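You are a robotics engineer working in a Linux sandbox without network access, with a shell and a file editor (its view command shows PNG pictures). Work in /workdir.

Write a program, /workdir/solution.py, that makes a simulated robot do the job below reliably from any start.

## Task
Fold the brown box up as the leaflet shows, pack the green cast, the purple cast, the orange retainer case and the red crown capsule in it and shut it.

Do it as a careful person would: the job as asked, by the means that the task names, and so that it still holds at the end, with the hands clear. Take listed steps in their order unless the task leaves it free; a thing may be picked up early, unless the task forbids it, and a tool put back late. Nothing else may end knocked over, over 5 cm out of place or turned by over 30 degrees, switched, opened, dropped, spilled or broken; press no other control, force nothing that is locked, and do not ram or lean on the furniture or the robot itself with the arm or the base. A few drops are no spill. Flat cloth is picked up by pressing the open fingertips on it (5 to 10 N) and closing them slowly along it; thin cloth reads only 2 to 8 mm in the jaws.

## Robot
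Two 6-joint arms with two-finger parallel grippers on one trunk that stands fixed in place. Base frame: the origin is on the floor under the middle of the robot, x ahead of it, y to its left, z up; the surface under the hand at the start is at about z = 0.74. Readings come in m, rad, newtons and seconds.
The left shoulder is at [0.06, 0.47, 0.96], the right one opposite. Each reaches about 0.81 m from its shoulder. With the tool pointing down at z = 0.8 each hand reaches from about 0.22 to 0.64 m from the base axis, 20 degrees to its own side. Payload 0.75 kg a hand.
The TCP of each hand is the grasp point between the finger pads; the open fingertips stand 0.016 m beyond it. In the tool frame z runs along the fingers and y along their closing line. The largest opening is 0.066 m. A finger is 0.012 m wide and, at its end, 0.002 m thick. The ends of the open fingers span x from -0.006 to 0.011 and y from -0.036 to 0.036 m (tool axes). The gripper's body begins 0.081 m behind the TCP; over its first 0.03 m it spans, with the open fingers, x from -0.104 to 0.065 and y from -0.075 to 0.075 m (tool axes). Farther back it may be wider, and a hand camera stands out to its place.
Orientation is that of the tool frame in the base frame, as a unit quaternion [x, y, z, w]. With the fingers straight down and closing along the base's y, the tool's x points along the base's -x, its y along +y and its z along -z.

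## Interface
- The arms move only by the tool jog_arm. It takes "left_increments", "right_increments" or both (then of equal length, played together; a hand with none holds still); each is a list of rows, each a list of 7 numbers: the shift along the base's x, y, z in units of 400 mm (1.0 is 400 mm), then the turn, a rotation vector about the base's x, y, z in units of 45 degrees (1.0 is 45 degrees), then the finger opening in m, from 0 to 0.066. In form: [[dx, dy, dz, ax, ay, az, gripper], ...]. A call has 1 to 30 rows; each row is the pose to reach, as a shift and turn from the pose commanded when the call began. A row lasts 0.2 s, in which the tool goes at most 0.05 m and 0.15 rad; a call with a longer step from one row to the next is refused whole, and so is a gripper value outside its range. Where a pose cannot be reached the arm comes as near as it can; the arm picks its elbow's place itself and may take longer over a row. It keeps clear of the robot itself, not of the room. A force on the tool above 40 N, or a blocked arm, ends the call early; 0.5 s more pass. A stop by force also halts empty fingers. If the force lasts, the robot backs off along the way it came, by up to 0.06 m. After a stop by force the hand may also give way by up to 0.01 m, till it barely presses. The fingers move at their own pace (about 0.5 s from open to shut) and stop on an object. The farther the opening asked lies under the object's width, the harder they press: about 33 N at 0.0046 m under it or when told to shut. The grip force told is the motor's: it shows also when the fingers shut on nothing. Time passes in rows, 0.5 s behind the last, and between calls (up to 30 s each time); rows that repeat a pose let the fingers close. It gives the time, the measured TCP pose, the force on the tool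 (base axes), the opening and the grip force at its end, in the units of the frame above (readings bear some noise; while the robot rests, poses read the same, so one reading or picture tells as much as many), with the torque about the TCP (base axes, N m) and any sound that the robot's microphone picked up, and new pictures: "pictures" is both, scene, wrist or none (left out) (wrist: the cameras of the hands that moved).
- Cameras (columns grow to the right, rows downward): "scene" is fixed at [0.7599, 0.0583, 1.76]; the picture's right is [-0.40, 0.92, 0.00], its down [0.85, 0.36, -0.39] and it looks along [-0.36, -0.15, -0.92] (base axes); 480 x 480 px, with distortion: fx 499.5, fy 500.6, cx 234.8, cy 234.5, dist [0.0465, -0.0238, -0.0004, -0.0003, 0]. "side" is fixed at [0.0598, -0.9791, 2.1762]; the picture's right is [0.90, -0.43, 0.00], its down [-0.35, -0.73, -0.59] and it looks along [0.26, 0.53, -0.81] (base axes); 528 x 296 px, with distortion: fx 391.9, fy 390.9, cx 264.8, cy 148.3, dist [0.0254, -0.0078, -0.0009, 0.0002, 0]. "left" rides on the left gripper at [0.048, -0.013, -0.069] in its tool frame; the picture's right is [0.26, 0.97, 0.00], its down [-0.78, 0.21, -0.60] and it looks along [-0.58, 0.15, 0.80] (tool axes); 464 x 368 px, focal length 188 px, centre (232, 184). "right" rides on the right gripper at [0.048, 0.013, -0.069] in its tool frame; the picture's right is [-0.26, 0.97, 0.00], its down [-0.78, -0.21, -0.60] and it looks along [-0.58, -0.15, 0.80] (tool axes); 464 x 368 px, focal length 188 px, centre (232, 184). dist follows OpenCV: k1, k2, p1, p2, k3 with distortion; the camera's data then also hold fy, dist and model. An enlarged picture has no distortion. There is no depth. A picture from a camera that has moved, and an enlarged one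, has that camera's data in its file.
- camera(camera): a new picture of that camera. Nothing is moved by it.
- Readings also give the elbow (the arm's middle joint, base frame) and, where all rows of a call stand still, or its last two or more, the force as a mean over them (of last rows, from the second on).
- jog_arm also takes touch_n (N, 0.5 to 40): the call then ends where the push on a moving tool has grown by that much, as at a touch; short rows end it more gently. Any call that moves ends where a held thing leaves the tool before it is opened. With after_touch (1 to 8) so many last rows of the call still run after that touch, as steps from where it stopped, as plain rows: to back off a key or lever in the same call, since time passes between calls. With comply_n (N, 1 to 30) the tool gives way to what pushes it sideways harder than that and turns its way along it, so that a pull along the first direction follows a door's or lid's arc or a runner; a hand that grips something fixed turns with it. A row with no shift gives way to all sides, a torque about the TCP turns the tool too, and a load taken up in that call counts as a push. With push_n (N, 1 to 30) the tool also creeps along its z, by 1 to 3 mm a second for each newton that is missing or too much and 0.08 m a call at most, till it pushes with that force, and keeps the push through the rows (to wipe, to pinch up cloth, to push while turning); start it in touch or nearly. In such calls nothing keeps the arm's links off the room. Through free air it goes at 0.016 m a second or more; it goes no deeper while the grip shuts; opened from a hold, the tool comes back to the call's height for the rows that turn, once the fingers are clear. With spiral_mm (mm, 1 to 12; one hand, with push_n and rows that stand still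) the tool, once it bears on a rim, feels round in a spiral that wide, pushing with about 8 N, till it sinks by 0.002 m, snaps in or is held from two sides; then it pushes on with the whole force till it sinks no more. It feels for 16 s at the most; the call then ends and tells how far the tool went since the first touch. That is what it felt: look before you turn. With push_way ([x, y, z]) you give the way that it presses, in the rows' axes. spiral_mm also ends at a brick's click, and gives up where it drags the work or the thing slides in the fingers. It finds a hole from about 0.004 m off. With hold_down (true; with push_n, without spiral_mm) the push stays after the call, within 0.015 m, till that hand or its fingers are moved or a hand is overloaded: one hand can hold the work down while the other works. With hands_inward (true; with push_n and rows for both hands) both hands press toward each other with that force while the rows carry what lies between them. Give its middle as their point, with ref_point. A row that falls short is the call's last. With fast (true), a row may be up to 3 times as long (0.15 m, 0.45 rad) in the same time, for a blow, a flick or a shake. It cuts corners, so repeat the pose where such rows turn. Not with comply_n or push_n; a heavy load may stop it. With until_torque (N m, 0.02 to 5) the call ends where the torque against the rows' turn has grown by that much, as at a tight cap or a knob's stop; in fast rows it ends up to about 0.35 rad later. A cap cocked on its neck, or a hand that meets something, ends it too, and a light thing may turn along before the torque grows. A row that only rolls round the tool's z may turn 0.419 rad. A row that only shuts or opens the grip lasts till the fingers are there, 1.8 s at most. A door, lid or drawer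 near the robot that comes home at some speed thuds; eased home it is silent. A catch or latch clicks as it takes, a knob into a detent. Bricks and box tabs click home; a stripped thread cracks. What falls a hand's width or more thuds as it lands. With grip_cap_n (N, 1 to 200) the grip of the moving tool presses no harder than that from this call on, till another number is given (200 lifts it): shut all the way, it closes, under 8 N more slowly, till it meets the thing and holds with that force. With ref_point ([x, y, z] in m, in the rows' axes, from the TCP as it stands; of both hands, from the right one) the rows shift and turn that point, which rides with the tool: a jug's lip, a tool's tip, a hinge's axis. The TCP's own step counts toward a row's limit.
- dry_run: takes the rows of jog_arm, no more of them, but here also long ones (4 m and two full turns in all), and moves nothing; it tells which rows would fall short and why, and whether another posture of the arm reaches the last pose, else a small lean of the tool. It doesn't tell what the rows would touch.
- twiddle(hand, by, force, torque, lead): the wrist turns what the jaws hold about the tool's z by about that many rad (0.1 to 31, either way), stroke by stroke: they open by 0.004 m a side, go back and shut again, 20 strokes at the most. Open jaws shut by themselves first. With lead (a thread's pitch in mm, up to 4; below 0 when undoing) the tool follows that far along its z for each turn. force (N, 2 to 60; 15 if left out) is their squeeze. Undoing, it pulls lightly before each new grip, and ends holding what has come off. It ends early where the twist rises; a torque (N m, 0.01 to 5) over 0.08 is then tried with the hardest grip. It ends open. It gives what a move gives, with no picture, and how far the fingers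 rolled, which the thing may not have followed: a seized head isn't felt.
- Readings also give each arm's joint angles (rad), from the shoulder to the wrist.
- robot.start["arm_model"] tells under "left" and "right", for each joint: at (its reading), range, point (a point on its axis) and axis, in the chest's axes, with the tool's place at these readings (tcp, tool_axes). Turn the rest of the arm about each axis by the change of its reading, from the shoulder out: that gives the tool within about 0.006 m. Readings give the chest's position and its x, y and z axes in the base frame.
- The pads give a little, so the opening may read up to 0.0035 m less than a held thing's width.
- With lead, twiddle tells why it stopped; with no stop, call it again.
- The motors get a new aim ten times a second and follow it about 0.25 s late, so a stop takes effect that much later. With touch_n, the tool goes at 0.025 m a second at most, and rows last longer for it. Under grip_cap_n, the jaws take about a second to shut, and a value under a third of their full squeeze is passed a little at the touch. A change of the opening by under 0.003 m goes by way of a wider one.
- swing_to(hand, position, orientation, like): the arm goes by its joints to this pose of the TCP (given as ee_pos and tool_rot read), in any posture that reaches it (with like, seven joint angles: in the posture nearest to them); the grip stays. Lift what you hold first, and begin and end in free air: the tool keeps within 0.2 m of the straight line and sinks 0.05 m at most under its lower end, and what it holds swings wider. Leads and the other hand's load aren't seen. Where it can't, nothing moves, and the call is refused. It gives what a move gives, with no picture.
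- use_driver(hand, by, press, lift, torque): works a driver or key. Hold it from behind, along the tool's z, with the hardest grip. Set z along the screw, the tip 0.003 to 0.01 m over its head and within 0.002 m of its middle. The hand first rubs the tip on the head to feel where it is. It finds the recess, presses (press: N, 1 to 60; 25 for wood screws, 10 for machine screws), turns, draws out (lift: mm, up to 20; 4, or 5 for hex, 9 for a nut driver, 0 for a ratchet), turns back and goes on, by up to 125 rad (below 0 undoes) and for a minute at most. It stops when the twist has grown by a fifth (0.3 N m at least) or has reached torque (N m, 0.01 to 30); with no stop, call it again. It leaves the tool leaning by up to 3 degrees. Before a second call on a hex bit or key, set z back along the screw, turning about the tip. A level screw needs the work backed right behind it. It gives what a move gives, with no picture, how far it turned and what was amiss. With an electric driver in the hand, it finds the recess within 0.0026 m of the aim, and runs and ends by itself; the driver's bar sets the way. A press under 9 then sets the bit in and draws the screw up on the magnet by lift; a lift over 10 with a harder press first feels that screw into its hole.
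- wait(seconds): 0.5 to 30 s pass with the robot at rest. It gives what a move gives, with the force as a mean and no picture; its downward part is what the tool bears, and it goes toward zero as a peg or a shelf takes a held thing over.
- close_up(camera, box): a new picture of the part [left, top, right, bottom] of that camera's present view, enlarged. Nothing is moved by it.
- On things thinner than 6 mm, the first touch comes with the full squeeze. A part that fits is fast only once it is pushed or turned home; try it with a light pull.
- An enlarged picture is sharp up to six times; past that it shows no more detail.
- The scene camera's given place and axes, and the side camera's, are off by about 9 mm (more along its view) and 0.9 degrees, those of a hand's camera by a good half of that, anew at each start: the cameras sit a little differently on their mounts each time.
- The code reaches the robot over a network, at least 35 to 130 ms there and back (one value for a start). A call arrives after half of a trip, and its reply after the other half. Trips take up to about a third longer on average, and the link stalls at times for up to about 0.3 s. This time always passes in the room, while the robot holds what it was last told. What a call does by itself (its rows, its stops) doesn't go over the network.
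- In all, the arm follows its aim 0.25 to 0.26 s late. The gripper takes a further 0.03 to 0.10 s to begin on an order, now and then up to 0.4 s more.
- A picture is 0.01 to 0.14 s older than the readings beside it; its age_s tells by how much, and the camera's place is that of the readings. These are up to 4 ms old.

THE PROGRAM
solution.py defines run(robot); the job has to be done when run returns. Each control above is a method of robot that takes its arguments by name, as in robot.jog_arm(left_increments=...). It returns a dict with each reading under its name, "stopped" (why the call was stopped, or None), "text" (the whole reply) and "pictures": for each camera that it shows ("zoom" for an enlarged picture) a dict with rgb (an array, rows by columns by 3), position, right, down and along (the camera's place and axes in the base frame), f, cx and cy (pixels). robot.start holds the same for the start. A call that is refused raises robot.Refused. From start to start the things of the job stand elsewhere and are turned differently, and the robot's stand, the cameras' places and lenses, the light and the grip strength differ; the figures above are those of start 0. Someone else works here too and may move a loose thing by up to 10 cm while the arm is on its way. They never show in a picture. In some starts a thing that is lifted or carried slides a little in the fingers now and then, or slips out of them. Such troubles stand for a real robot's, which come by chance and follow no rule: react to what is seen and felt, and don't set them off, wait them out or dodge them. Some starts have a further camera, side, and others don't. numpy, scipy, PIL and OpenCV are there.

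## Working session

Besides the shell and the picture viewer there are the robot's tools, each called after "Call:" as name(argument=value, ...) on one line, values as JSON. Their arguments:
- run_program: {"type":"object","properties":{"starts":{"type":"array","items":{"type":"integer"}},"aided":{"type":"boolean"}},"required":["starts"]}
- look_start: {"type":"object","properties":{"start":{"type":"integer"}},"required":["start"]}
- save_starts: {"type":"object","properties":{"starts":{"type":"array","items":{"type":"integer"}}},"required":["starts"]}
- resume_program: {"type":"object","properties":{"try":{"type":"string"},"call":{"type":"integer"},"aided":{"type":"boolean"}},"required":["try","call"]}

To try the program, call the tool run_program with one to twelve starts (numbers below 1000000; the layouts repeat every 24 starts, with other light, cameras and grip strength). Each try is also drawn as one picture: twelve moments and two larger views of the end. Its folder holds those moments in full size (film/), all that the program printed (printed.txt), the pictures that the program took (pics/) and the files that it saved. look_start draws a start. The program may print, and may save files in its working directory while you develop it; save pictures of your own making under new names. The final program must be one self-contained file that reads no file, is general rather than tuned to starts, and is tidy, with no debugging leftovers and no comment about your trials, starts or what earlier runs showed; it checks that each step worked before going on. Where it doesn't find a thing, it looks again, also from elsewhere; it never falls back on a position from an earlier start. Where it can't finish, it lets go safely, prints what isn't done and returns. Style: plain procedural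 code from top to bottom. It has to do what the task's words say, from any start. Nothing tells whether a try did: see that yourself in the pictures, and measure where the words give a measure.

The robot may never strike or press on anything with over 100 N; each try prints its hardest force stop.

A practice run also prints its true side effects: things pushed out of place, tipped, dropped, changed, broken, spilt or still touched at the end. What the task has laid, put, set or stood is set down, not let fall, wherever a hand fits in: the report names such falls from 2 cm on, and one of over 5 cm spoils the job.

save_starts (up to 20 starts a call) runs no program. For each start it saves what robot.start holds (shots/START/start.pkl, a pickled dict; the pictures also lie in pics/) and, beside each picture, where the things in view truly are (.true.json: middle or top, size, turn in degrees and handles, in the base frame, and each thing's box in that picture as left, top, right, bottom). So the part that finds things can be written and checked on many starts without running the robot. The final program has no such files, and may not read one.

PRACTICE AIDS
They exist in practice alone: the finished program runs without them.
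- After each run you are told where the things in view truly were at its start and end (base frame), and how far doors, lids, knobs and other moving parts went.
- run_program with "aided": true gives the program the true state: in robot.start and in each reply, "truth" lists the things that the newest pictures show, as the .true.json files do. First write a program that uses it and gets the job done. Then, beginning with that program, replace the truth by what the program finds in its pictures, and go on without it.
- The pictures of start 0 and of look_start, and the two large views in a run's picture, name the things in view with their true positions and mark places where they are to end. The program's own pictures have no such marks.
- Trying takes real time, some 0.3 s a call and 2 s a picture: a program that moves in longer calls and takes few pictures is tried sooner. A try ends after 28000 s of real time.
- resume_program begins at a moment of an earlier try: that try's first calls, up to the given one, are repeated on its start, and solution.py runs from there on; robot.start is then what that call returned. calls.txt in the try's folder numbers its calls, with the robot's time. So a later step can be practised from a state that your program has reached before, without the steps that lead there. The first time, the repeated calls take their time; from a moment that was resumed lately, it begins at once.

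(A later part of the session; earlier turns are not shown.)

Call:
run_program(starts=[112,113,114,115,116,117,118,119,120,121,122,123])

```text
start 112: the program ran to its end; ended at 1008 s after 434 calls; force stops 0; side effects: none; picture: runs/056_start112/film.png
truly, at the start (base frame, m): brown box middle [0.446, 0.021, 0.741], turned 9.0 degrees; green cast middle [0.51, -0.312, 0.758], turned 91.0 degrees; brown box inside top [0.446, 0.023, 0.743], turned 9.0 degrees; purple cast middle [0.408, -0.229, 0.758], turned 91.0 degrees; orange retainer case middle [0.407, -0.315, 0.757], turned 91.0 degrees; red crown capsule middle [0.508, -0.223, 0.755], turned 91.0 degrees; brown box left side middle [0.333, 0.003, 0.741], turned to 0.0 degrees (shut 90.0, open 0.0); brown box left back ear middle [0.317, 0.105, 0.741], turned to 0.0 degrees (shut 90.0, open 0.0); brown box back wall middle [0.429, 0.124, 0.741], turned to -0.0 degrees (shut 90.0, open 0.0); brown box left front ear middle [0.35, -0.102, 0.741], turned to -0.0 degrees (shut 90.0, open 0.0); brown box left lid wing middle [0.31, 0.208, 0.741], turned to 0.0 degrees (shut 90.0, open 0.0); brown box front wall middle [0.462, -0.082, 0.741], turned to -0.0 degrees (shut 90.0, open 0.0); brown box lid middle [0.414, 0.222, 0.741], turned to 0.0 degrees (shut 90.0, open 0.0); brown box wall top middle [0.466, -0.107, 0.741], turned to -0.0 degrees (shut 90.0, open 0.0); dispatch tray middle [0.458, -0.27, 0.746], turned 91.0 degrees; brown box right side middle [0.559, 0.039, 0.741], turned to 0.0 degrees (shut 90.0, open 0.0)
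truly, at the end (base frame, m): brown box middle [0.375, -0.026, 0.741], turned -3.0 degrees; green cast middle [0.339, 0.014, 0.757], turned 87.0 degrees; brown box inside top [0.375, -0.025, 0.743], turned -3.0 degrees; purple cast middle [0.414, 0.011, 0.757], turned 87.0 degrees; orange retainer case middle [0.333, -0.058, 0.756], turned 88.0 degrees; red crown capsule middle [0.411, -0.055, 0.754], turned 88.0 degrees; teal t-shirt middle [0.486, -0.55, 0.785], its own corners (two of the hem, then the upper outer ends) [[0.53, -0.414, 0.746], [0.504, -0.55, 0.745], [0.409, -0.464, 0.747], [0.565, -0.48, 0.745]], the middle of its top edge [0.477, -0.69, 0.753], 13% lying open; dispatch tray middle [0.458, -0.27, 0.746], turned 91.0 degrees; folded teal t-shirt middle [0.55, 0.506, 0.769], turned -90.0 degrees; folded teal t-shirt middle [0.557, 0.507, 0.749], turned -91.0 degrees; brown box wall top middle [0.371, -0.105, 0.787], turned to 84.0 degrees (shut 90.0, open 0.0); brown box left front ear middle [0.308, -0.101, 0.764], turned to 89.6 degrees (shut 90.0, open 0.0); brown box front wall middle [0.371, -0.108, 0.764], turned to 89.4 degrees (shut 90.0, open 0.0); brown box inner wall middle [0.371, -0.101, 0.765], turned to 95.0 degrees (shut 90.0, open 0.0); brown box lid flap middle [0.371, -0.097, 0.769], turned to 88.9 degrees (shut 90.0, open 0.0); brown box right front ear middle [0.434, -0.108, 0.764], turned to 89.6 degrees (shut 90.0, open 0.0)
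truly, parts that move: brown box left side turns from 90 (shut) to 0 (open) degrees: 0 at the start, -0.1 to 147.4 on the way, 89 at the end; brown box left back ear turns from 90 (shut) to 0 (open) degrees: 0 at the start, -30.9 to 137.9 on the way, 89.5 at the end; brown box back wall turns from 90 (shut) to 0 (open) degrees: -0 at the start, -1.3 to 90.6 on the way, 89.5 at the end; brown box left front ear turns from 90 (shut) to 0 (open) degrees: -0 at the start, -30.9 to 138.4 on the way, 89.6 at the end; brown box left lid wing turns from 90 (shut) to 0 (open) degrees: 0 at the start, 0 to 142.1 on the way, 87.4 at the end; brown box front wall turns from 90 (shut) to 0 (open) degrees: -0 at the start, -0.1 to 90.7 on the way, 89.4 at the end; brown box lid turns from 90 (shut) to 0 (open) degrees: 0 at the start, -20.1 to 90.9 on the way, 90.9 at the end; brown box wall top turns from 90 (shut) to 0 (open) degrees: -0 at the start, -0 to 97.2 on the way, 84 at the end
Trying to crease the sides: the left hand has no hold of the card.
Trying to pack the green cast: the green cast is no longer where it was.
The box is packed and shut.

start 113: the program ran to its end; ended at 969 s after 419 calls; force stops 0; side effects: none; picture: runs/056_start113/film.png
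truly, at the start (base frame, m): brown box middle [0.288, -0.053, 0.741], turned -8.0 degrees; green cast middle [0.269, -0.291, 0.758], turned -90.0 degrees; brown box inside top [0.289, -0.051, 0.743], turned -8.0 degrees; purple cast middle [0.371, -0.375, 0.758], turned -90.0 degrees; orange retainer case middle [0.372, -0.289, 0.757], turned -90.0 degrees; red crown capsule middle [0.271, -0.38, 0.755], turned -90.0 degrees; brown box back wall middle [0.303, 0.051, 0.741], turned to -0.0 degrees (shut 90.0, open 0.0); brown box left side middle [0.175, -0.037, 0.741], turned to 0.0 degrees (shut 90.0, open 0.0); brown box right side middle [0.401, -0.068, 0.741], turned to 0.0 degrees (shut 90.0, open 0.0); brown box front wall middle [0.274, -0.156, 0.741], turned to -0.0 degrees (shut 90.0, open 0.0); brown box left back ear middle [0.19, 0.065, 0.741], turned to 0.0 degrees (shut 90.0, open 0.0); brown box right back ear middle [0.415, 0.034, 0.741], turned to 0.0 degrees (shut 90.0, open 0.0); brown box wall top middle [0.271, -0.182, 0.741], turned to -0.0 degrees (shut 90.0, open 0.0); brown box left front ear middle [0.161, -0.143, 0.741], turned to -0.0 degrees (shut 90.0, open 0.0); brown box lid middle [0.316, 0.149, 0.741], turned to 0.0 degrees (shut 90.0, open 0.0); brown box right front ear middle [0.387, -0.174, 0.741], turned to -0.0 degrees (shut 90.0, open 0.0)
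truly, at the end (base frame, m): brown box middle [0.382, -0.02, 0.741], turned -3.0 degrees; green cast middle [0.343, 0.023, 0.757], turned -94.0 degrees; brown box inside top [0.382, -0.018, 0.743], turned -3.0 degrees; purple cast middle [0.419, 0.02, 0.757], turned -92.0 degrees; orange retainer case middle [0.342, -0.047, 0.756], turned -92.0 degrees; red crown capsule middle [0.418, -0.048, 0.754], turned -92.0 degrees; dispatch tray middle [0.321, -0.333, 0.746], turned -90.0 degrees; folded teal t-shirt middle [0.411, 0.495, 0.769], turned -85.0 degrees; teal t-shirt middle [0.336, -0.6, 0.785], its own corners (two of the hem, then the upper outer ends) [[0.38, -0.464, 0.746], [0.355, -0.6, 0.745], [0.259, -0.514, 0.747], [0.415, -0.53, 0.745]], the middle of its top edge [0.327, -0.739, 0.753], 13% lying open; folded teal t-shirt middle [0.414, 0.505, 0.749], turned -88.0 degrees; grey laundry basket middle [0.465, -0.6, 0.765], turned -90.0 degrees; brown box wall top middle [0.378, -0.098, 0.787], turned to 85.9 degrees (shut 90.0, open 0.0); brown box left front ear middle [0.315, -0.095, 0.764], turned to 89.6 degrees (shut 90.0, open 0.0); brown box front wall middle [0.378, -0.101, 0.764], turned to 89.3 degrees (shut 90.0, open 0.0); brown box lid flap middle [0.378, -0.09, 0.774], turned to 88.1 degrees (shut 90.0, open 0.0); brown box inner wall middle [0.378, -0.094, 0.765], turned to 93.2 degrees (shut 90.0, open 0.0)
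truly, parts that move: brown box back wall turns from 90 (shut) to 0 (open) degrees: -0 at the start, -1.3 to 90.6 on the way, 89.3 at the end; brown box left side turns from 90 (shut) to 0 (open) degrees: 0 at the start, -0.1 to 148.5 on the way, 88.9 at the end; brown box right side turns from 90 (shut) to 0 (open) degrees: 0 at the start, 0 to 153.1 on the way, 89.8 at the end; brown box front wall turns from 90 (shut) to 0 (open) degrees: -0 at the start, -0.1 to 90.7 on the way, 89.3 at the end; brown box left back ear turns from 90 (shut) to 0 (open) degrees: 0 at the start, -37.6 to 138.1 on the way, 89.5 at the end; brown box right back ear turns from 90 (shut) to 0 (open) degrees: 0 at the start, -53.3 to 137.9 on the way, 89.5 at the end; brown box wall top turns from 90 (shut) to 0 (open) degrees: -0 at the start, -0 to 97.7 on the way, 85.9 at the end; brown box left front ear turns from 90 (shut) to 0 (open) degrees: -0 at the start, -37.6 to 138.1 on the way, 89.6 at the end
Trying to crease the sides: the left hand has no hold of the card.
The box is packed and shut.

start 114: the program ran to its end; ended at 1018 s after 451 calls; force stops 0; side effects: none; picture: runs/056_start114/film.png
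truly, at the start (base frame, m): brown box middle [0.409, 0.028, 0.741], turned 9.0 degrees; green cast middle [0.42, -0.226, 0.758], turned -94.0 degrees; brown box inside top [0.409, 0.03, 0.743], turned 9.0 degrees; purple cast middle [0.516, -0.317, 0.758], turned -94.0 degrees; orange retainer case middle [0.524, -0.231, 0.757], turned -94.0 degrees; red crown capsule middle [0.416, -0.315, 0.755], turned -94.0 degrees; brown box left side middle [0.296, 0.011, 0.741], turned to 0.0 degrees (shut 90.0, open 0.0); brown box front wall middle [0.425, -0.075, 0.741], turned to -0.0 degrees (shut 90.0, open 0.0); brown box left front ear middle [0.313, -0.095, 0.741], turned to -0.0 degrees (shut 90.0, open 0.0); brown box left back ear middle [0.28, 0.113, 0.741], turned to 0.0 degrees (shut 90.0, open 0.0); brown box back wall middle [0.393, 0.131, 0.741], turned to -0.0 degrees (shut 90.0, open 0.0); brown box wall top middle [0.429, -0.1, 0.741], turned to -0.0 degrees (shut 90.0, open 0.0); brown box inner wall middle [0.433, -0.125, 0.741], turned to 0.0 degrees (shut 90.0, open 0.0); teal t-shirt middle [0.436, -0.55, 0.785], its own corners (two of the hem, then the upper outer ends) [[0.48, -0.414, 0.746], [0.455, -0.55, 0.745], [0.359, -0.464, 0.747], [0.515, -0.48, 0.745]], the middle of its top edge [0.427, -0.689, 0.753], 13% lying open; brown box right side middle [0.522, 0.046, 0.741], turned to 0.0 degrees (shut 90.0, open 0.0); dispatch tray middle [0.469, -0.272, 0.746], turned -94.0 degrees
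truly, at the end (base frame, m): brown box middle [0.38, -0.033, 0.741], turned -3.0 degrees; green cast middle [0.343, 0.004, 0.757], turned -94.0 degrees; brown box inside top [0.38, -0.032, 0.743], turned -3.0 degrees; purple cast middle [0.42, 0.004, 0.757], turned -91.0 degrees; orange retainer case middle [0.339, -0.071, 0.756], turned -92.0 degrees; red crown capsule middle [0.416, -0.067, 0.754], turned -92.0 degrees; teal t-shirt middle [0.436, -0.55, 0.785], its own corners (two of the hem, then the upper outer ends) [[0.48, -0.414, 0.746], [0.455, -0.55, 0.745], [0.359, -0.464, 0.747], [0.515, -0.48, 0.745]], the middle of its top edge [0.427, -0.689, 0.753], 13% lying open; folded teal t-shirt middle [0.501, 0.503, 0.769], turned -89.0 degrees; folded teal t-shirt middle [0.507, 0.507, 0.749], turned -91.0 degrees; dispatch tray middle [0.469, -0.272, 0.746], turned -94.0 degrees; brown box wall top middle [0.376, -0.112, 0.786], turned to 93.8 degrees (shut 90.0, open 0.0); brown box left front ear middle [0.313, -0.109, 0.764], turned to 89.6 degrees (shut 90.0, open 0.0); brown box front wall middle [0.376, -0.115, 0.764], turned to 89.4 degrees (shut 90.0, open 0.0); grey laundry basket middle [0.565, -0.55, 0.765], turned -90.0 degrees; brown box lid flap middle [0.376, -0.103, 0.771], turned to 87.4 degrees (shut 90.0, open 0.0); brown box inner wall middle [0.376, -0.108, 0.764], turned to 85.3 degrees (shut 90.0, open 0.0)
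truly, parts that move: brown box left side turns from 90 (shut) to 0 (open) degrees: 0 at the start, -0.1 to 147.2 on the way, 89.8 at the end; brown box front wall turns from 90 (shut) to 0 (open) degrees: -0 at the start, -0.1 to 91.1 on the way, 89.4 at the end; brown box left front ear turns from 90 (shut) to 0 (open) degrees: -0 at the start, -29.5 to 138 on the way, 89.6 at the end; brown box left back ear turns from 90 (shut) to 0 (open) degrees: 0 at the start, -29.5 to 137.7 on the way, 89.4 at the end; brown box back wall turns from 90 (shut) to 0 (open) degrees: -0 at the start, -1.3 to 90.6 on the way, 87.1 at the end; brown box wall top turns from 90 (shut) to 0 (open) degrees: -0 at the start, -0 to 97.7 on the way, 93.8 at the end; brown box inner wall turns from 90 (shut) to 0 (open) degrees: 0 at the start, 0 to 110.1 on the way, 85.3 at the end; brown box right side turns from 90 (shut) to 0 (open) degrees: 0 at the start, 0 to 147.8 on the way, 89.8 at the end
Trying to crease the sides: the left hand has no hold of the card.
The box is packed and shut.

start 115: the program ran to its end; ended at 940 s after 403 calls; force stops 0; side effects: none; picture: runs/056_start115/film.png
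truly, at the start (base frame, m): brown box middle [0.395, 0.032, 0.741], turned -20.0 degrees; green cast middle [0.391, -0.236, 0.758], turned -90.0 degrees; brown box inside top [0.395, 0.034, 0.743], turned -20.0 degrees; purple cast middle [0.494, -0.32, 0.758], turned -90.0 degrees; orange retainer case middle [0.495, -0.234, 0.757], turned -90.0 degrees; red crown capsule middle [0.393, -0.325, 0.755], turned -90.0 degrees; dispatch tray middle [0.443, -0.278, 0.746], turned -90.0 degrees; teal t-shirt middle [0.436, -0.55, 0.785], its own corners (two of the hem, then the upper outer ends) [[0.48, -0.414, 0.746], [0.455, -0.55, 0.745], [0.359, -0.464, 0.747], [0.515, -0.48, 0.745]], the middle of its top edge [0.427, -0.689, 0.753], 13% lying open; brown box left side middle [0.287, 0.071, 0.741], turned to 0.0 degrees (shut 90.0, open 0.0); brown box left front ear middle [0.251, -0.029, 0.741], turned to -0.0 degrees (shut 90.0, open 0.0); brown box front wall middle [0.359, -0.066, 0.741], turned to -0.0 degrees (shut 90.0, open 0.0); brown box wall top middle [0.35, -0.09, 0.741], turned to -0.0 degrees (shut 90.0, open 0.0); brown box inner wall middle [0.342, -0.114, 0.741], turned to 0.0 degrees (shut 90.0, open 0.0); brown box left back ear middle [0.323, 0.169, 0.741], turned to 0.0 degrees (shut 90.0, open 0.0); brown box right front ear middle [0.466, -0.107, 0.741], turned to -0.0 degrees (shut 90.0, open 0.0); brown box back wall middle [0.43, 0.13, 0.741], turned to -0.0 degrees (shut 90.0, open 0.0)
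truly, at the end (base frame, m): brown box middle [0.387, -0.023, 0.741], turned -3.0 degrees; green cast middle [0.352, 0.02, 0.757], turned -95.0 degrees; brown box inside top [0.387, -0.022, 0.743], turned -3.0 degrees; purple cast middle [0.428, 0.015, 0.757], turned -91.0 degrees; orange retainer case middle [0.346, -0.056, 0.756], turned -93.0 degrees; red crown capsule middle [0.424, -0.054, 0.754], turned -93.0 degrees; teal t-shirt middle [0.436, -0.55, 0.785], its own corners (two of the hem, then the upper outer ends) [[0.48, -0.414, 0.746], [0.455, -0.55, 0.745], [0.359, -0.464, 0.747], [0.515, -0.48, 0.745]], the middle of its top edge [0.427, -0.689, 0.753], 13% lying open; folded teal t-shirt middle [0.501, 0.503, 0.769], turned -89.0 degrees; folded teal t-shirt middle [0.507, 0.507, 0.749], turned -91.0 degrees; dispatch tray middle [0.443, -0.278, 0.746], turned -90.0 degrees; brown box wall top middle [0.383, -0.102, 0.787], turned to 88.4 degrees (shut 90.0, open 0.0); brown box left front ear middle [0.32, -0.098, 0.764], turned to 89.6 degrees (shut 90.0, open 0.0); brown box front wall middle [0.383, -0.105, 0.764], turned to 89.3 degrees (shut 90.0, open 0.0); grey laundry basket middle [0.565, -0.55, 0.765], turned -90.0 degrees; brown box lid flap middle [0.383, -0.093, 0.772], turned to 87.6 degrees (shut 90.0, open 0.0); brown box inner wall middle [0.383, -0.098, 0.765], turned to 90.7 degrees (shut 90.0, open 0.0)
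truly, parts that move: brown box left side turns from 90 (shut) to 0 (open) degrees: 0 at the start, -0.1 to 148.3 on the way, 89.2 at the end; brown box left front ear turns from 90 (shut) to 0 (open) degrees: -0 at the start, -35.1 to 137.4 on the way, 89.6 at the end; brown box front wall turns from 90 (shut) to 0 (open) degrees: -0 at the start, -0.1 to 91 on the way, 89.3 at the end; brown box wall top turns from 90 (shut) to 0 (open) degrees: -0 at the start, -0 to 97.6 on the way, 88.4 at the end; brown box inner wall turns from 90 (shut) to 0 (open) degrees: 0 at the start, 0 to 109.5 on the way, 90.7 at the end; brown box left back ear turns from 90 (shut) to 0 (open) degrees: 0 at the start, -35 to 137.9 on the way, 89.3 at the end; brown box right front ear turns from 90 (shut) to 0 (open) degrees: -0 at the start, -35 to 138.3 on the way, 89.6 at the end; brown box back wall turns from 90 (shut) to 0 (open) degrees: -0 at the start, -1.3 to 90.6 on the way, 87.2 at the end
Trying to crease the sides: the left hand has no hold of the card.
The box is packed and shut.

start 116: the program ran to its end; ended at 992 s after 417 calls; force stops 0; side effects: none; picture: runs/056_start116/film.png
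truly, at the start (base frame, m): brown box middle [0.388, 0.049, 0.741], turned -31.0 degrees; green cast middle [0.337, -0.237, 0.758], turned -86.0 degrees; brown box inside top [0.389, 0.051, 0.743], turned -31.0 degrees; purple cast middle [0.446, -0.313, 0.758], turned -86.0 degrees; orange retainer case middle [0.44, -0.227, 0.757], turned -86.0 degrees; red crown capsule middle [0.346, -0.326, 0.755], turned -86.0 degrees; brown box left front ear middle [0.236, 0.016, 0.741], turned to -0.0 degrees (shut 90.0, open 0.0); brown box front wall middle [0.335, -0.04, 0.741], turned to -0.0 degrees (shut 90.0, open 0.0); brown box wall top middle [0.322, -0.063, 0.741], turned to -0.0 degrees (shut 90.0, open 0.0); brown box left side middle [0.29, 0.108, 0.741], turned to 0.0 degrees (shut 90.0, open 0.0); brown box inner wall middle [0.309, -0.084, 0.741], turned to 0.0 degrees (shut 90.0, open 0.0); brown box right front ear middle [0.432, -0.101, 0.741], turned to -0.0 degrees (shut 90.0, open 0.0); brown box left back ear middle [0.343, 0.197, 0.741], turned to 0.0 degrees (shut 90.0, open 0.0); brown box back wall middle [0.442, 0.139, 0.741], turned to -0.0 degrees (shut 90.0, open 0.0); brown box right side middle [0.486, -0.009, 0.741], turned to 0.0 degrees (shut 90.0, open 0.0); dispatch tray middle [0.392, -0.275, 0.746], turned -86.0 degrees
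truly, at the end (base frame, m): brown box middle [0.389, -0.037, 0.741], turned -3.0 degrees; green cast middle [0.352, 0.01, 0.757], turned -94.0 degrees; brown box inside top [0.389, -0.035, 0.743], turned -3.0 degrees; purple cast middle [0.426, 0.001, 0.757], turned -91.0 degrees; orange retainer case middle [0.346, -0.075, 0.756], turned -92.0 degrees; red crown capsule middle [0.425, -0.069, 0.754], turned -93.0 degrees; teal t-shirt middle [0.386, -0.55, 0.785], its own corners (two of the hem, then the upper outer ends) [[0.43, -0.414, 0.746], [0.405, -0.55, 0.745], [0.309, -0.464, 0.747], [0.465, -0.48, 0.745]], the middle of its top edge [0.377, -0.689, 0.753], 13% lying open; folded teal t-shirt middle [0.451, 0.503, 0.769], turned -89.0 degrees; folded teal t-shirt middle [0.457, 0.507, 0.749], turned -91.0 degrees; dispatch tray middle [0.392, -0.275, 0.746], turned -86.0 degrees; grey laundry basket middle [0.515, -0.55, 0.765], turned -90.0 degrees; brown box wall top middle [0.385, -0.115, 0.787], turned to 82.8 degrees (shut 90.0, open 0.0); brown box left front ear middle [0.322, -0.112, 0.764], turned to 89.6 degrees (shut 90.0, open 0.0); brown box front wall middle [0.385, -0.118, 0.764], turned to 89.4 degrees (shut 90.0, open 0.0); brown box lid flap middle [0.385, -0.107, 0.772], turned to 88.1 degrees (shut 90.0, open 0.0); brown box inner wall middle [0.385, -0.111, 0.765], turned to 96.2 degrees (shut 90.0, open 0.0)
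truly, parts that move: brown box left front ear turns from 90 (shut) to 0 (open) degrees: -0 at the start, -30.4 to 138.4 on the way, 89.6 at the end; brown box front wall turns from 90 (shut) to 0 (open) degrees: -0 at the start, -0.1 to 90.7 on the way, 89.4 at the end; brown box wall top turns from 90 (shut) to 0 (open) degrees: -0 at the start, -0 to 97.3 on the way, 82.8 at the end; brown box left side turns from 90 (shut) to 0 (open) degrees: 0 at the start, -0.1 to 147.4 on the way, 89.1 at the end; brown box inner wall turns from 90 (shut) to 0 (open) degrees: 0 at the start, 0 to 108 on the way, 96.2 at the end; brown box right front ear turns from 90 (shut) to 0 (open) degrees: -0 at the start, -70.7 to 138.1 on the way, 89.6 at the end; brown box left back ear turns from 90 (shut) to 0 (open) degrees: 0 at the start, -30.3 to 138.2 on the way, 89.4 at the end; brown box back wall turns from 90 (shut) to 0 (open) degrees: -0 at the start, -1.3 to 90.6 on the way, 87.9 at the end
Trying to crease the sides: the left hand has no hold of the card.
The box is packed and shut.

start 117: the program ran to its end; ended at 972 s after 420 calls; force stops 0; side effects: none; picture: runs/056_start117/film.png
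truly, at the start (base frame, m): brown box middle [0.409, 0.042, 0.741], turned 28.0 degrees; green cast middle [0.315, -0.22, 0.758], turned -99.0 degrees; brown box inside top [0.408, 0.044, 0.743], turned 28.0 degrees; purple cast middle [0.403, -0.319, 0.758], turned -99.0 degrees; orange retainer case middle [0.418, -0.234, 0.757], turned -99.0 degrees; red crown capsule middle [0.303, -0.308, 0.755], turned -99.0 degrees; brown box left side middle [0.308, -0.011, 0.741], turned to 0.0 degrees (shut 90.0, open 0.0); brown box left back ear middle [0.26, 0.08, 0.741], turned to 0.0 degrees (shut 90.0, open 0.0); brown box left front ear middle [0.359, -0.105, 0.741], turned to -0.0 degrees (shut 90.0, open 0.0); brown box back wall middle [0.36, 0.134, 0.741], turned to -0.0 degrees (shut 90.0, open 0.0); brown box front wall middle [0.458, -0.049, 0.741], turned to -0.0 degrees (shut 90.0, open 0.0); brown box left lid wing middle [0.22, 0.175, 0.741], turned to 0.0 degrees (shut 90.0, open 0.0); brown box wall top middle [0.47, -0.072, 0.741], turned to -0.0 degrees (shut 90.0, open 0.0); dispatch tray middle [0.36, -0.27, 0.746], turned -99.0 degrees; brown box inner wall middle [0.482, -0.095, 0.741], turned to 0.0 degrees (shut 90.0, open 0.0); brown box lid middle [0.313, 0.222, 0.741], turned to -0.0 degrees (shut 90.0, open 0.0)
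truly, at the end (base frame, m): brown box middle [0.383, -0.029, 0.741], turned -3.0 degrees; green cast middle [0.346, 0.01, 0.757], turned -94.0 degrees; brown box inside top [0.383, -0.028, 0.743], turned -3.0 degrees; purple cast middle [0.422, 0.007, 0.757], turned -90.0 degrees; orange retainer case middle [0.342, -0.061, 0.756], turned -94.0 degrees; red crown capsule middle [0.419, -0.066, 0.754], turned -94.0 degrees; teal t-shirt middle [0.386, -0.55, 0.785], its own corners (two of the hem, then the upper outer ends) [[0.43, -0.414, 0.746], [0.405, -0.55, 0.745], [0.309, -0.464, 0.747], [0.465, -0.48, 0.745]], the middle of its top edge [0.377, -0.689, 0.753], 13% lying open; folded teal t-shirt middle [0.451, 0.503, 0.769], turned -89.0 degrees; dispatch tray middle [0.36, -0.27, 0.746], turned -99.0 degrees; folded teal t-shirt middle [0.457, 0.507, 0.749], turned -91.0 degrees; grey laundry basket middle [0.515, -0.55, 0.765], turned -90.0 degrees; brown box wall top middle [0.378, -0.108, 0.787], turned to 84.2 degrees (shut 90.0, open 0.0); brown box left front ear middle [0.315, -0.104, 0.765], turned to 89.6 degrees (shut 90.0, open 0.0); brown box front wall middle [0.378, -0.111, 0.764], turned to 89.4 degrees (shut 90.0, open 0.0); brown box inner wall middle [0.379, -0.104, 0.765], turned to 94.9 degrees (shut 90.0, open 0.0); brown box lid flap middle [0.379, -0.1, 0.77], turned to 89.4 degrees (shut 90.0, open 0.0)
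truly, parts that move: brown box left side turns from 90 (shut) to 0 (open) degrees: 0 at the start, -0.1 to 148.7 on the way, 89 at the end; brown box left back ear turns from 90 (shut) to 0 (open) degrees: 0 at the start, -38 to 138.2 on the way, 89.5 at the end; brown box left front ear turns from 90 (shut) to 0 (open) degrees: -0 at the start, -38 to 138.2 on the way, 89.6 at the end; brown box back wall turns from 90 (shut) to 0 (open) degrees: -0 at the start, -1.3 to 90.6 on the way, 89.4 at the end; brown box front wall turns from 90 (shut) to 0 (open) degrees: -0 at the start, -0.1 to 90.9 on the way, 89.4 at the end; brown box left lid wing turns from 90 (shut) to 0 (open) degrees: 0 at the start, 0 to 141.6 on the way, 87.4 at the end; brown box wall top turns from 90 (shut) to 0 (open) degrees: -0 at the start, -0 to 97.7 on the way, 84.2 at the end; brown box inner wall turns from 90 (shut) to 0 (open) degrees: 0 at the start, 0 to 108.6 on the way, 94.9 at the end
Trying to crease the sides: the left hand has no hold of the card.
The box is packed and shut.

start 118: the program ran to its end; ended at 1069 s after 463 calls; force stops 0; side effects: none; picture: runs/056_start118/film.png
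truly, at the start (base frame, m): brown box middle [0.439, 0.026, 0.741], turned -6.0 degrees; green cast middle [0.446, -0.231, 0.758], turned -91.0 degrees; brown box inside top [0.439, 0.027, 0.743], turned -6.0 degrees; purple cast middle [0.547, -0.316, 0.758], turned -91.0 degrees; orange retainer case middle [0.549, -0.23, 0.757], turned -91.0 degrees; red crown capsule middle [0.447, -0.32, 0.755], turned -91.0 degrees; brown box left side middle [0.326, 0.037, 0.741], turned to 0.0 degrees (shut 90.0, open 0.0); brown box left front ear middle [0.316, -0.07, 0.741], turned to -0.0 degrees (shut 90.0, open 0.0); brown box front wall middle [0.429, -0.078, 0.741], turned to -0.0 degrees (shut 90.0, open 0.0); brown box left back ear middle [0.336, 0.14, 0.741], turned to 0.0 degrees (shut 90.0, open 0.0); brown box wall top middle [0.427, -0.104, 0.741], turned to -0.0 degrees (shut 90.0, open 0.0); brown box back wall middle [0.449, 0.129, 0.741], turned to -0.0 degrees (shut 90.0, open 0.0); brown box inner wall middle [0.424, -0.129, 0.741], turned to 0.0 degrees (shut 90.0, open 0.0); brown box right side middle [0.553, 0.015, 0.741], turned to 0.0 degrees (shut 90.0, open 0.0); brown box right front ear middle [0.542, -0.092, 0.741], turned to -0.0 degrees (shut 90.0, open 0.0); brown box left lid wing middle [0.355, 0.241, 0.741], turned to 0.0 degrees (shut 90.0, open 0.0)
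truly, at the end (base frame, m): brown box middle [0.383, -0.031, 0.741], turned -3.0 degrees; green cast middle [0.347, 0.018, 0.757], turned -95.0 degrees; brown box inside top [0.383, -0.029, 0.743], turned -3.0 degrees; purple cast middle [0.419, 0.011, 0.757], turned -92.0 degrees; orange retainer case middle [0.342, -0.046, 0.756], turned -94.0 degrees; red crown capsule middle [0.417, -0.052, 0.754], turned -93.0 degrees; teal t-shirt middle [0.486, -0.55, 0.785], its own corners (two of the hem, then the upper outer ends) [[0.53, -0.414, 0.746], [0.505, -0.55, 0.745], [0.409, -0.464, 0.747], [0.565, -0.48, 0.745]], the middle of its top edge [0.477, -0.689, 0.753], 13% lying open; folded teal t-shirt middle [0.551, 0.503, 0.769], turned -89.0 degrees; dispatch tray middle [0.497, -0.274, 0.746], turned -91.0 degrees; folded teal t-shirt middle [0.557, 0.507, 0.749], turned -91.0 degrees; brown box wall top middle [0.378, -0.109, 0.786], turned to 93.6 degrees (shut 90.0, open 0.0); brown box left front ear middle [0.315, -0.105, 0.764], turned to 89.6 degrees (shut 90.0, open 0.0); brown box front wall middle [0.378, -0.112, 0.764], turned to 89.4 degrees (shut 90.0, open 0.0); brown box lid flap middle [0.379, -0.101, 0.771], turned to 87.5 degrees (shut 90.0, open 0.0); brown box inner wall middle [0.379, -0.105, 0.764], turned to 85.4 degrees (shut 90.0, open 0.0); brown box right front ear middle [0.441, -0.113, 0.764], turned to 89.6 degrees (shut 90.0, open 0.0)
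truly, parts that move: brown box left side turns from 90 (shut) to 0 (open) degrees: 0 at the start, -0.1 to 147.5 on the way, 89.8 at the end; brown box left front ear turns from 90 (shut) to 0 (open) degrees: -0 at the start, -31.1 to 138.1 on the way, 89.6 at the end; brown box front wall turns from 90 (shut) to 0 (open) degrees: -0 at the start, -0.1 to 90.7 on the way, 89.4 at the end; brown box left back ear turns from 90 (shut) to 0 (open) degrees: 0 at the start, -31 to 138.7 on the way, 89.4 at the end; brown box wall top turns from 90 (shut) to 0 (open) degrees: -0 at the start, -0 to 97.6 on the way, 93.6 at the end; brown box back wall turns from 90 (shut) to 0 (open) degrees: -0 at the start, -1.3 to 90.6 on the way, 87.1 at the end; brown box inner wall turns from 90 (shut) to 0 (open) degrees: 0 at the start, -1.2 to 109.4 on the way, 85.4 at the end; brown box right side turns from 90 (shut) to 0 (open) degrees: 0 at the start, 0 to 152.5 on the way, 89.8 at the end
Trying to crease the sides: the left hand has no hold of the card.
Trying to raise the front wall: the front wall stays down.
Trying to raise the front wall: the front wall stays down.
The box is packed and shut.

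start 119: the program ran to its end; ended at 1016 s after 426 calls; force stops 0; side effects: none; picture: runs/056_start119/film.png
truly, at the start (base frame, m): brown box middle [0.467, 0.026, 0.741], turned -14.0 degrees; green cast middle [0.454, -0.232, 0.758], turned -89.0 degrees; brown box inside top [0.467, 0.028, 0.743], turned -14.0 degrees; purple cast middle [0.558, -0.314, 0.758], turned -89.0 degrees; orange retainer case middle [0.558, -0.228, 0.757], turned -89.0 degrees; red crown capsule middle [0.457, -0.321, 0.755], turned -89.0 degrees; brown box left front ear middle [0.331, -0.051, 0.741], turned to -0.0 degrees (shut 90.0, open 0.0); brown box left side middle [0.356, 0.053, 0.741], turned to 0.0 degrees (shut 90.0, open 0.0); brown box front wall middle [0.442, -0.075, 0.741], turned to -0.0 degrees (shut 90.0, open 0.0); brown box left back ear middle [0.38, 0.154, 0.741], turned to 0.0 degrees (shut 90.0, open 0.0); brown box wall top middle [0.436, -0.1, 0.741], turned to -0.0 degrees (shut 90.0, open 0.0); brown box inner wall middle [0.43, -0.125, 0.741], turned to 0.0 degrees (shut 90.0, open 0.0); dispatch tray middle [0.507, -0.273, 0.746], turned -89.0 degrees; brown box back wall middle [0.491, 0.128, 0.741], turned to -0.0 degrees (shut 90.0, open 0.0); teal t-shirt middle [0.436, -0.55, 0.785], its own corners (two of the hem, then the upper outer ends) [[0.48, -0.414, 0.746], [0.455, -0.55, 0.745], [0.359, -0.464, 0.747], [0.515, -0.48, 0.745]], the middle of its top edge [0.427, -0.689, 0.753], 13% lying open; brown box left lid wing middle [0.414, 0.251, 0.741], turned to 0.0 degrees (shut 90.0, open 0.0)
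truly, at the end (base frame, m): brown box middle [0.382, -0.029, 0.741], turned -1.0 degrees; green cast middle [0.345, 0.008, 0.757], turned -93.0 degrees; brown box inside top [0.382, -0.027, 0.743], turned -1.0 degrees; purple cast middle [0.418, 0.007, 0.757], turned -89.0 degrees; orange retainer case middle [0.342, -0.064, 0.756], turned -91.0 degrees; red crown capsule middle [0.418, -0.061, 0.754], turned -91.0 degrees; teal t-shirt middle [0.436, -0.55, 0.785], its own corners (two of the hem, then the upper outer ends) [[0.48, -0.414, 0.746], [0.455, -0.55, 0.745], [0.359, -0.464, 0.747], [0.515, -0.48, 0.745]], the middle of its top edge [0.427, -0.689, 0.753], 13% lying open; folded teal t-shirt middle [0.501, 0.503, 0.769], turned -89.0 degrees; folded teal t-shirt middle [0.507, 0.507, 0.749], turned -91.0 degrees; dispatch tray middle [0.507, -0.273, 0.746], turned -89.0 degrees; brown box wall top middle [0.38, -0.107, 0.786], turned to 93.8 degrees (shut 90.0, open 0.0); brown box left front ear middle [0.317, -0.106, 0.764], turned to 89.6 degrees (shut 90.0, open 0.0); brown box front wall middle [0.38, -0.11, 0.764], turned to 89.4 degrees (shut 90.0, open 0.0); grey laundry basket middle [0.565, -0.55, 0.765], turned -90.0 degrees; brown box lid flap middle [0.381, -0.099, 0.771], turned to 87.5 degrees (shut 90.0, open 0.0); brown box inner wall middle [0.38, -0.103, 0.764], turned to 85.3 degrees (shut 90.0, open 0.0)
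truly, parts that move: brown box left front ear turns from 90 (shut) to 0 (open) degrees: -0 at the start, -37.5 to 138 on the way, 89.6 at the end; brown box left side turns from 90 (shut) to 0 (open) degrees: 0 at the start, -0.1 to 148.9 on the way, 89.8 at the end; brown box front wall turns from 90 (shut) to 0 (open) degrees: -0 at the start, -0.1 to 90.9 on the way, 89.4 at the end; brown box left back ear turns from 90 (shut) to 0 (open) degrees: 0 at the start, -37.5 to 138 on the way, 89.4 at the end; brown box wall top turns from 90 (shut) to 0 (open) degrees: -0 at the start, -0 to 97.6 on the way, 93.8 at the end; brown box inner wall turns from 90 (shut) to 0 (open) degrees: 0 at the start, 0 to 109.6 on the way, 85.3 at the end; brown box back wall turns from 90 (shut) to 0 (open) degrees: -0 at the start, -1.2 to 90.6 on the way, 87.1 at the end; brown box left lid wing turns from 90 (shut) to 0 (open) degrees: 0 at the start, 0 to 144.8 on the way, 87.6 at the end
Trying to crease the sides: the left hand has no hold of the card.
The box is packed and shut.

start 120: the program ran to its end; ended at 1028 s after 435 calls; force stops 0; side effects: none; picture: runs/056_start120/film.png
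truly, at the start (base frame, m): brown box middle [0.437, 0.029, 0.741], turned 0.0 degrees; green cast middle [0.442, -0.235, 0.758], turned -87.0 degrees; brown box inside top [0.437, 0.031, 0.743], turned 0.0 degrees; purple cast middle [0.549, -0.313, 0.758], turned -87.0 degrees; orange retainer case middle [0.545, -0.227, 0.757], turned -87.0 degrees; red crown capsule middle [0.449, -0.323, 0.755], turned -87.0 degrees; brown box left side middle [0.323, 0.029, 0.741], turned to 0.0 degrees (shut 90.0, open 0.0); brown box left front ear middle [0.323, -0.078, 0.741], turned to -0.0 degrees (shut 90.0, open 0.0); brown box front wall middle [0.437, -0.075, 0.741], turned to -0.0 degrees (shut 90.0, open 0.0); brown box left back ear middle [0.324, 0.133, 0.741], turned to 0.0 degrees (shut 90.0, open 0.0); brown box wall top middle [0.437, -0.101, 0.741], turned to -0.0 degrees (shut 90.0, open 0.0); brown box back wall middle [0.438, 0.133, 0.741], turned to -0.0 degrees (shut 90.0, open 0.0); teal t-shirt middle [0.436, -0.55, 0.785], its own corners (two of the hem, then the upper outer ends) [[0.48, -0.414, 0.746], [0.454, -0.55, 0.745], [0.359, -0.464, 0.747], [0.515, -0.48, 0.745]], the middle of its top edge [0.427, -0.69, 0.753], 13% lying open; brown box inner wall middle [0.437, -0.127, 0.741], turned to 0.0 degrees (shut 90.0, open 0.0); brown box right side middle [0.552, 0.029, 0.741], turned to 0.0 degrees (shut 90.0, open 0.0); dispatch tray middle [0.496, -0.274, 0.746], turned -87.0 degrees
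truly, at the end (base frame, m): brown box middle [0.386, -0.027, 0.741], turned -3.0 degrees; green cast middle [0.349, 0.012, 0.757], turned -95.0 degrees; brown box inside top [0.386, -0.025, 0.743], turned -3.0 degrees; purple cast middle [0.424, 0.009, 0.757], turned -92.0 degrees; orange retainer case middle [0.345, -0.062, 0.756], turned -93.0 degrees; red crown capsule middle [0.422, -0.059, 0.754], turned -93.0 degrees; teal t-shirt middle [0.436, -0.55, 0.785], its own corners (two of the hem, then the upper outer ends) [[0.48, -0.414, 0.746], [0.454, -0.55, 0.745], [0.359, -0.464, 0.747], [0.515, -0.48, 0.745]], the middle of its top edge [0.427, -0.69, 0.753], 13% lying open; folded teal t-shirt middle [0.502, 0.503, 0.769], turned -89.0 degrees; folded teal t-shirt middle [0.507, 0.507, 0.749], turned -91.0 degrees; dispatch tray middle [0.496, -0.274, 0.746], turned -87.0 degrees; brown box wall top middle [0.381, -0.105, 0.787], turned to 81.9 degrees (shut 90.0, open 0.0); brown box left front ear middle [0.318, -0.102, 0.765], turned to 89.6 degrees (shut 90.0, open 0.0); grey laundry basket middle [0.565, -0.55, 0.765], turned -90.0 degrees; brown box front wall middle [0.381, -0.108, 0.764], turned to 89.4 degrees (shut 90.0, open 0.0); brown box inner wall middle [0.382, -0.101, 0.765], turned to 97.1 degrees (shut 90.0, open 0.0); brown box lid flap middle [0.382, -0.097, 0.771], turned to 88.9 degrees (shut 90.0, open 0.0)
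truly, parts that move: brown box left side turns from 90 (shut) to 0 (open) degrees: 0 at the start, -0.2 to 149.3 on the way, 89 at the end; brown box left front ear turns from 90 (shut) to 0 (open) degrees: -0 at the start, -40.6 to 137.6 on the way, 89.6 at the end; brown box front wall turns from 90 (shut) to 0 (open) degrees: -0 at the start, -0.1 to 90.7 on the way, 89.4 at the end; brown box left back ear turns from 90 (shut) to 0 (open) degrees: 0 at the start, -40.5 to 136.3 on the way, 89.5 at the end; brown box wall top turns from 90 (shut) to 0 (open) degrees: -0 at the start, -0 to 96.2 on the way, 81.9 at the end; brown box back wall turns from 90 (shut) to 0 (open) degrees: -0 at the start, -1.2 to 90.6 on the way, 89.5 at the end; brown box inner wall turns from 90 (shut) to 0 (open) degrees: 0 at the start, 0 to 111 on the way, 97.1 at the end; brown box right side turns from 90 (shut) to 0 (open) degrees: 0 at the start, 0 to 152.9 on the way, 89.8 at the end
Trying to crease the sides: the left hand has no hold of the card.
The box is packed and shut.

start 121: the program ran to its end; ended at 1006 s after 440 calls; force stops 0; side effects: none; picture: runs/056_start121/film.png
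truly, at the start (base frame, m): brown box middle [0.355, 0.014, 0.741], turned -31.0 degrees; green cast middle [0.367, -0.23, 0.758], turned -87.0 degrees; brown box inside top [0.356, 0.015, 0.743], turned -31.0 degrees; purple cast middle [0.473, -0.309, 0.758], turned -87.0 degrees; orange retainer case middle [0.47, -0.223, 0.757], turned -87.0 degrees; red crown capsule middle [0.373, -0.319, 0.755], turned -87.0 degrees; brown box front wall middle [0.301, -0.075, 0.741], turned to -0.0 degrees (shut 90.0, open 0.0); brown box left side middle [0.257, 0.073, 0.741], turned to 0.0 degrees (shut 90.0, open 0.0); brown box left front ear middle [0.202, -0.019, 0.741], turned to -0.0 degrees (shut 90.0, open 0.0); brown box wall top middle [0.288, -0.098, 0.741], turned to -0.0 degrees (shut 90.0, open 0.0); brown box inner wall middle [0.275, -0.119, 0.741], turned to 0.0 degrees (shut 90.0, open 0.0); brown box back wall middle [0.409, 0.103, 0.741], turned to -0.0 degrees (shut 90.0, open 0.0); brown box left back ear middle [0.311, 0.161, 0.741], turned to 0.0 degrees (shut 90.0, open 0.0); brown box right side middle [0.453, -0.045, 0.741], turned to 0.0 degrees (shut 90.0, open 0.0); brown box right front ear middle [0.398, -0.136, 0.741], turned to -0.0 degrees (shut 90.0, open 0.0); brown box right back ear middle [0.506, 0.044, 0.741], turned to 0.0 degrees (shut 90.0, open 0.0)
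truly, at the end (base frame, m): brown box middle [0.383, -0.032, 0.741], turned -3.0 degrees; green cast middle [0.349, 0.006, 0.757], turned -95.0 degrees; brown box inside top [0.383, -0.031, 0.743], turned -3.0 degrees; purple cast middle [0.422, 0.006, 0.757], turned -92.0 degrees; orange retainer case middle [0.344, -0.061, 0.756], turned -93.0 degrees; red crown capsule middle [0.419, -0.062, 0.754], turned -93.0 degrees; teal t-shirt middle [0.386, -0.55, 0.785], its own corners (two of the hem, then the upper outer ends) [[0.43, -0.414, 0.746], [0.405, -0.55, 0.745], [0.309, -0.464, 0.747], [0.465, -0.48, 0.745]], the middle of its top edge [0.377, -0.689, 0.753], 13% lying open; folded teal t-shirt middle [0.451, 0.503, 0.769], turned -89.0 degrees; folded teal t-shirt middle [0.457, 0.507, 0.749], turned -91.0 degrees; dispatch tray middle [0.421, -0.269, 0.746], turned -87.0 degrees; grey laundry basket middle [0.515, -0.55, 0.765], turned -90.0 degrees; brown box wall top middle [0.379, -0.111, 0.787], turned to 81.9 degrees (shut 90.0, open 0.0); brown box left front ear middle [0.316, -0.107, 0.764], turned to 89.6 degrees (shut 90.0, open 0.0); brown box front wall middle [0.379, -0.114, 0.764], turned to 89.4 degrees (shut 90.0, open 0.0); brown box inner wall middle [0.379, -0.107, 0.765], turned to 97.1 degrees (shut 90.0, open 0.0); brown box lid flap middle [0.379, -0.103, 0.77], turned to 88.6 degrees (shut 90.0, open 0.0)
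truly, parts that move: brown box front wall turns from 90 (shut) to 0 (open) degrees: -0 at the start, -0.1 to 90.8 on the way, 89.4 at the end; brown box left side turns from 90 (shut) to 0 (open) degrees: 0 at the start, -0.1 to 148.1 on the way, 89 at the end; brown box left front ear turns from 90 (shut) to 0 (open) degrees: -0 at the start, -33.9 to 137.8 on the way, 89.6 at the end; brown box wall top turns from 90 (shut) to 0 (open) degrees: -0 at the start, -0 to 98.1 on the way, 81.9 at the end; brown box inner wall turns from 90 (shut) to 0 (open) degrees: 0 at the start, 0 to 110.5 on the way, 97.1 at the end; brown box back wall turns from 90 (shut) to 0 (open) degrees: -0 at the start, -1.4 to 90.6 on the way, 89 at the end; brown box left back ear turns from 90 (shut) to 0 (open) degrees: 0 at the start, -33.8 to 137.5 on the way, 89.5 at the end; brown box right side turns from 90 (shut) to 0 (open) degrees: 0 at the start, 0 to 152.9 on the way, 89.6 at the end
Trying to crease the sides: the left hand has no hold of the card.
Trying to pack the green cast: the green cast has slipped from the fingers.
The box is packed and shut.

start 122: the program ran to its end; ended at 1053 s after 464 calls; force stops 0; side effects: none; picture: runs/056_start122/film.png
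truly, at the start (base frame, m): brown box middle [0.468, 0.043, 0.741], turned 1.0 degrees; green cast middle [0.374, -0.24, 0.758], turned -89.0 degrees; brown box inside top [0.468, 0.045, 0.743], turned 1.0 degrees; purple cast middle [0.477, -0.322, 0.758], turned -89.0 degrees; orange retainer case middle [0.477, -0.236, 0.757], turned -89.0 degrees; red crown capsule middle [0.377, -0.329, 0.755], turned -89.0 degrees; dispatch tray middle [0.426, -0.281, 0.746], turned -89.0 degrees; brown box left side middle [0.354, 0.04, 0.741], turned to 0.0 degrees (shut 90.0, open 0.0); teal t-shirt middle [0.436, -0.55, 0.785], its own corners (two of the hem, then the upper outer ends) [[0.48, -0.414, 0.746], [0.455, -0.55, 0.745], [0.359, -0.464, 0.747], [0.515, -0.48, 0.745]], the middle of its top edge [0.427, -0.689, 0.753], 13% lying open; brown box left front ear middle [0.357, -0.067, 0.741], turned to -0.0 degrees (shut 90.0, open 0.0); brown box left back ear middle [0.351, 0.144, 0.741], turned to 0.0 degrees (shut 90.0, open 0.0); brown box front wall middle [0.47, -0.061, 0.741], turned to -0.0 degrees (shut 90.0, open 0.0); brown box inner wall middle [0.472, -0.113, 0.741], turned to 0.0 degrees (shut 90.0, open 0.0); brown box wall top middle [0.471, -0.087, 0.741], turned to -0.0 degrees (shut 90.0, open 0.0); brown box back wall middle [0.465, 0.147, 0.741], turned to -0.0 degrees (shut 90.0, open 0.0); brown box left lid wing middle [0.358, 0.246, 0.741], turned to 0.0 degrees (shut 90.0, open 0.0)
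truly, at the end (base frame, m): brown box middle [0.386, -0.026, 0.741], turned -2.0 degrees; green cast middle [0.35, 0.013, 0.757], turned -94.0 degrees; brown box inside top [0.386, -0.025, 0.743], turned -2.0 degrees; purple cast middle [0.424, 0.009, 0.757], turned -91.0 degrees; orange retainer case middle [0.345, -0.055, 0.756], turned -90.0 degrees; red crown capsule middle [0.423, -0.055, 0.754], turned -92.0 degrees; teal t-shirt middle [0.436, -0.55, 0.785], its own corners (two of the hem, then the upper outer ends) [[0.48, -0.414, 0.746], [0.455, -0.55, 0.745], [0.359, -0.464, 0.747], [0.515, -0.48, 0.745]], the middle of its top edge [0.427, -0.689, 0.753], 13% lying open; folded teal t-shirt middle [0.501, 0.503, 0.769], turned -89.0 degrees; dispatch tray middle [0.426, -0.281, 0.746], turned -89.0 degrees; folded teal t-shirt middle [0.507, 0.507, 0.749], turned -91.0 degrees; brown box wall top middle [0.383, -0.105, 0.786], turned to 93.1 degrees (shut 90.0, open 0.0); brown box left front ear middle [0.32, -0.102, 0.764], turned to 89.6 degrees (shut 90.0, open 0.0); grey laundry basket middle [0.565, -0.55, 0.765], turned -90.0 degrees; brown box front wall middle [0.383, -0.108, 0.764], turned to 89.4 degrees (shut 90.0, open 0.0); brown box inner wall middle [0.383, -0.101, 0.764], turned to 86.7 degrees (shut 90.0, open 0.0); brown box lid flap middle [0.383, -0.097, 0.767], turned to 85.4 degrees (shut 90.0, open 0.0)
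truly, parts that move: brown box left side turns from 90 (shut) to 0 (open) degrees: 0 at the start, 0 to 151 on the way, 89.7 at the end; brown box left front ear turns from 90 (shut) to 0 (open) degrees: -0 at the start, -45.8 to 137.4 on the way, 89.6 at the end; brown box left back ear turns from 90 (shut) to 0 (open) degrees: 0 at the start, -45.7 to 136 on the way, 89.4 at the end; brown box front wall turns from 90 (shut) to 0 (open) degrees: -0 at the start, -0.1 to 91 on the way, 89.4 at the end; brown box inner wall turns from 90 (shut) to 0 (open) degrees: 0 at the start, 0 to 110.4 on the way, 86.7 at the end; brown box wall top turns from 90 (shut) to 0 (open) degrees: -0 at the start, -0 to 97.4 on the way, 93.1 at the end; brown box back wall turns from 90 (shut) to 0 (open) degrees: -0 at the start, -1.2 to 90.6 on the way, 87.2 at the end; brown box left lid wing turns from 90 (shut) to 0 (open) degrees: 0 at the start, 0 to 142.7 on the way, 87.6 at the end
Trying to crease the sides: the left hand has no hold of the card.
The box is packed and shut.

start 123: the program ran to its end; ended at 1000 s after 424 calls; force stops 0; side effects: none; picture: runs/056_start123/film.png
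truly, at the start (base frame, m): brown box middle [0.308, -0.007, 0.741], turned 0.0 degrees; green cast middle [0.351, -0.233, 0.758], turned -85.0 degrees; brown box inside top [0.308, -0.005, 0.743], turned 0.0 degrees; purple cast middle [0.46, -0.308, 0.758], turned -85.0 degrees; orange retainer case middle [0.454, -0.222, 0.757], turned -85.0 degrees; red crown capsule middle [0.361, -0.322, 0.755], turned -85.0 degrees; brown box left side middle [0.194, -0.006, 0.741], turned to 0.0 degrees (shut 90.0, open 0.0); brown box front wall middle [0.307, -0.111, 0.741], turned to -0.0 degrees (shut 90.0, open 0.0); brown box back wall middle [0.309, 0.097, 0.741], turned to -0.0 degrees (shut 90.0, open 0.0); brown box wall top middle [0.307, -0.137, 0.741], turned to -0.0 degrees (shut 90.0, open 0.0); brown box right side middle [0.422, -0.008, 0.741], turned to 0.0 degrees (shut 90.0, open 0.0); brown box left front ear middle [0.193, -0.113, 0.741], turned to -0.0 degrees (shut 90.0, open 0.0); brown box left back ear middle [0.195, 0.097, 0.741], turned to 0.0 degrees (shut 90.0, open 0.0); brown box inner wall middle [0.307, -0.163, 0.741], turned to 0.0 degrees (shut 90.0, open 0.0); dispatch tray middle [0.406, -0.27, 0.746], turned -85.0 degrees; brown box right front ear middle [0.421, -0.115, 0.741], turned to -0.0 degrees (shut 90.0, open 0.0)
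truly, at the end (base frame, m): brown box middle [0.397, -0.016, 0.741], turned -4.0 degrees; green cast middle [0.36, 0.026, 0.757], turned -93.0 degrees; brown box inside top [0.397, -0.015, 0.743], turned -4.0 degrees; purple cast middle [0.437, 0.022, 0.757], turned -92.0 degrees; orange retainer case middle [0.358, -0.046, 0.756], turned -94.0 degrees; red crown capsule middle [0.434, -0.045, 0.754], turned -93.0 degrees; teal t-shirt middle [0.336, -0.55, 0.785], its own corners (two of the hem, then the upper outer ends) [[0.38, -0.414, 0.746], [0.355, -0.55, 0.745], [0.259, -0.464, 0.747], [0.415, -0.48, 0.745]], the middle of its top edge [0.327, -0.689, 0.753], 13% lying open; folded teal t-shirt middle [0.403, 0.506, 0.769], turned -88.0 degrees; folded teal t-shirt middle [0.408, 0.509, 0.749], turned -91.0 degrees; dispatch tray middle [0.406, -0.271, 0.746], turned -85.0 degrees; grey laundry basket middle [0.465, -0.55, 0.765], turned -90.0 degrees; teal t-shirt middle [0.586, -0.55, 0.785], its own corners (two of the hem, then the upper outer ends) [[0.61, -0.409, 0.746], [0.604, -0.548, 0.745], [0.498, -0.476, 0.747], [0.654, -0.47, 0.745]], the middle of its top edge [0.596, -0.69, 0.753], 13% lying open; brown box wall top middle [0.392, -0.095, 0.786], turned to 93.8 degrees (shut 90.0, open 0.0); brown box left front ear middle [0.329, -0.091, 0.764], turned to 89.6 degrees (shut 90.0, open 0.0); brown box front wall middle [0.392, -0.098, 0.764], turned to 89.4 degrees (shut 90.0, open 0.0); brown box lid flap middle [0.393, -0.087, 0.771], turned to 87.5 degrees (shut 90.0, open 0.0)
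truly, parts that move: brown box left side turns from 90 (shut) to 0 (open) degrees: 0 at the start, -0.1 to 148.5 on the way, 89.8 at the end; brown box front wall turns from 90 (shut) to 0 (open) degrees: -0 at the start, -0.1 to 91.5 on the way, 89.4 at the end; brown box back wall turns from 90 (shut) to 0 (open) degrees: -0 at the start, -1.2 to 90.6 on the way, 87.1 at the end; brown box wall top turns from 90 (shut) to 0 (open) degrees: -0 at the start, -0 to 97.6 on the way, 93.8 at the end; brown box right side turns from 90 (shut) to 0 (open) degrees: 0 at the start, 0 to 147 on the way, 89.8 at the end; brown box left front ear turns from 90 (shut) to 0 (open) degrees: -0 at the start, -36.3 to 138.3 on the way, 89.6 at the end; brown box left back ear turns from 90 (shut) to 0 (open) degrees: 0 at the start, -36.2 to 137.5 on the way, 89.4 at the end; brown box inner wall turns from 90 (shut) to 0 (open) degrees: 0 at the start, 0 to 110.3 on the way, 85.3 at the end
Trying to crease the sides: the left hand has no hold of the card.
The box is packed and shut.
```

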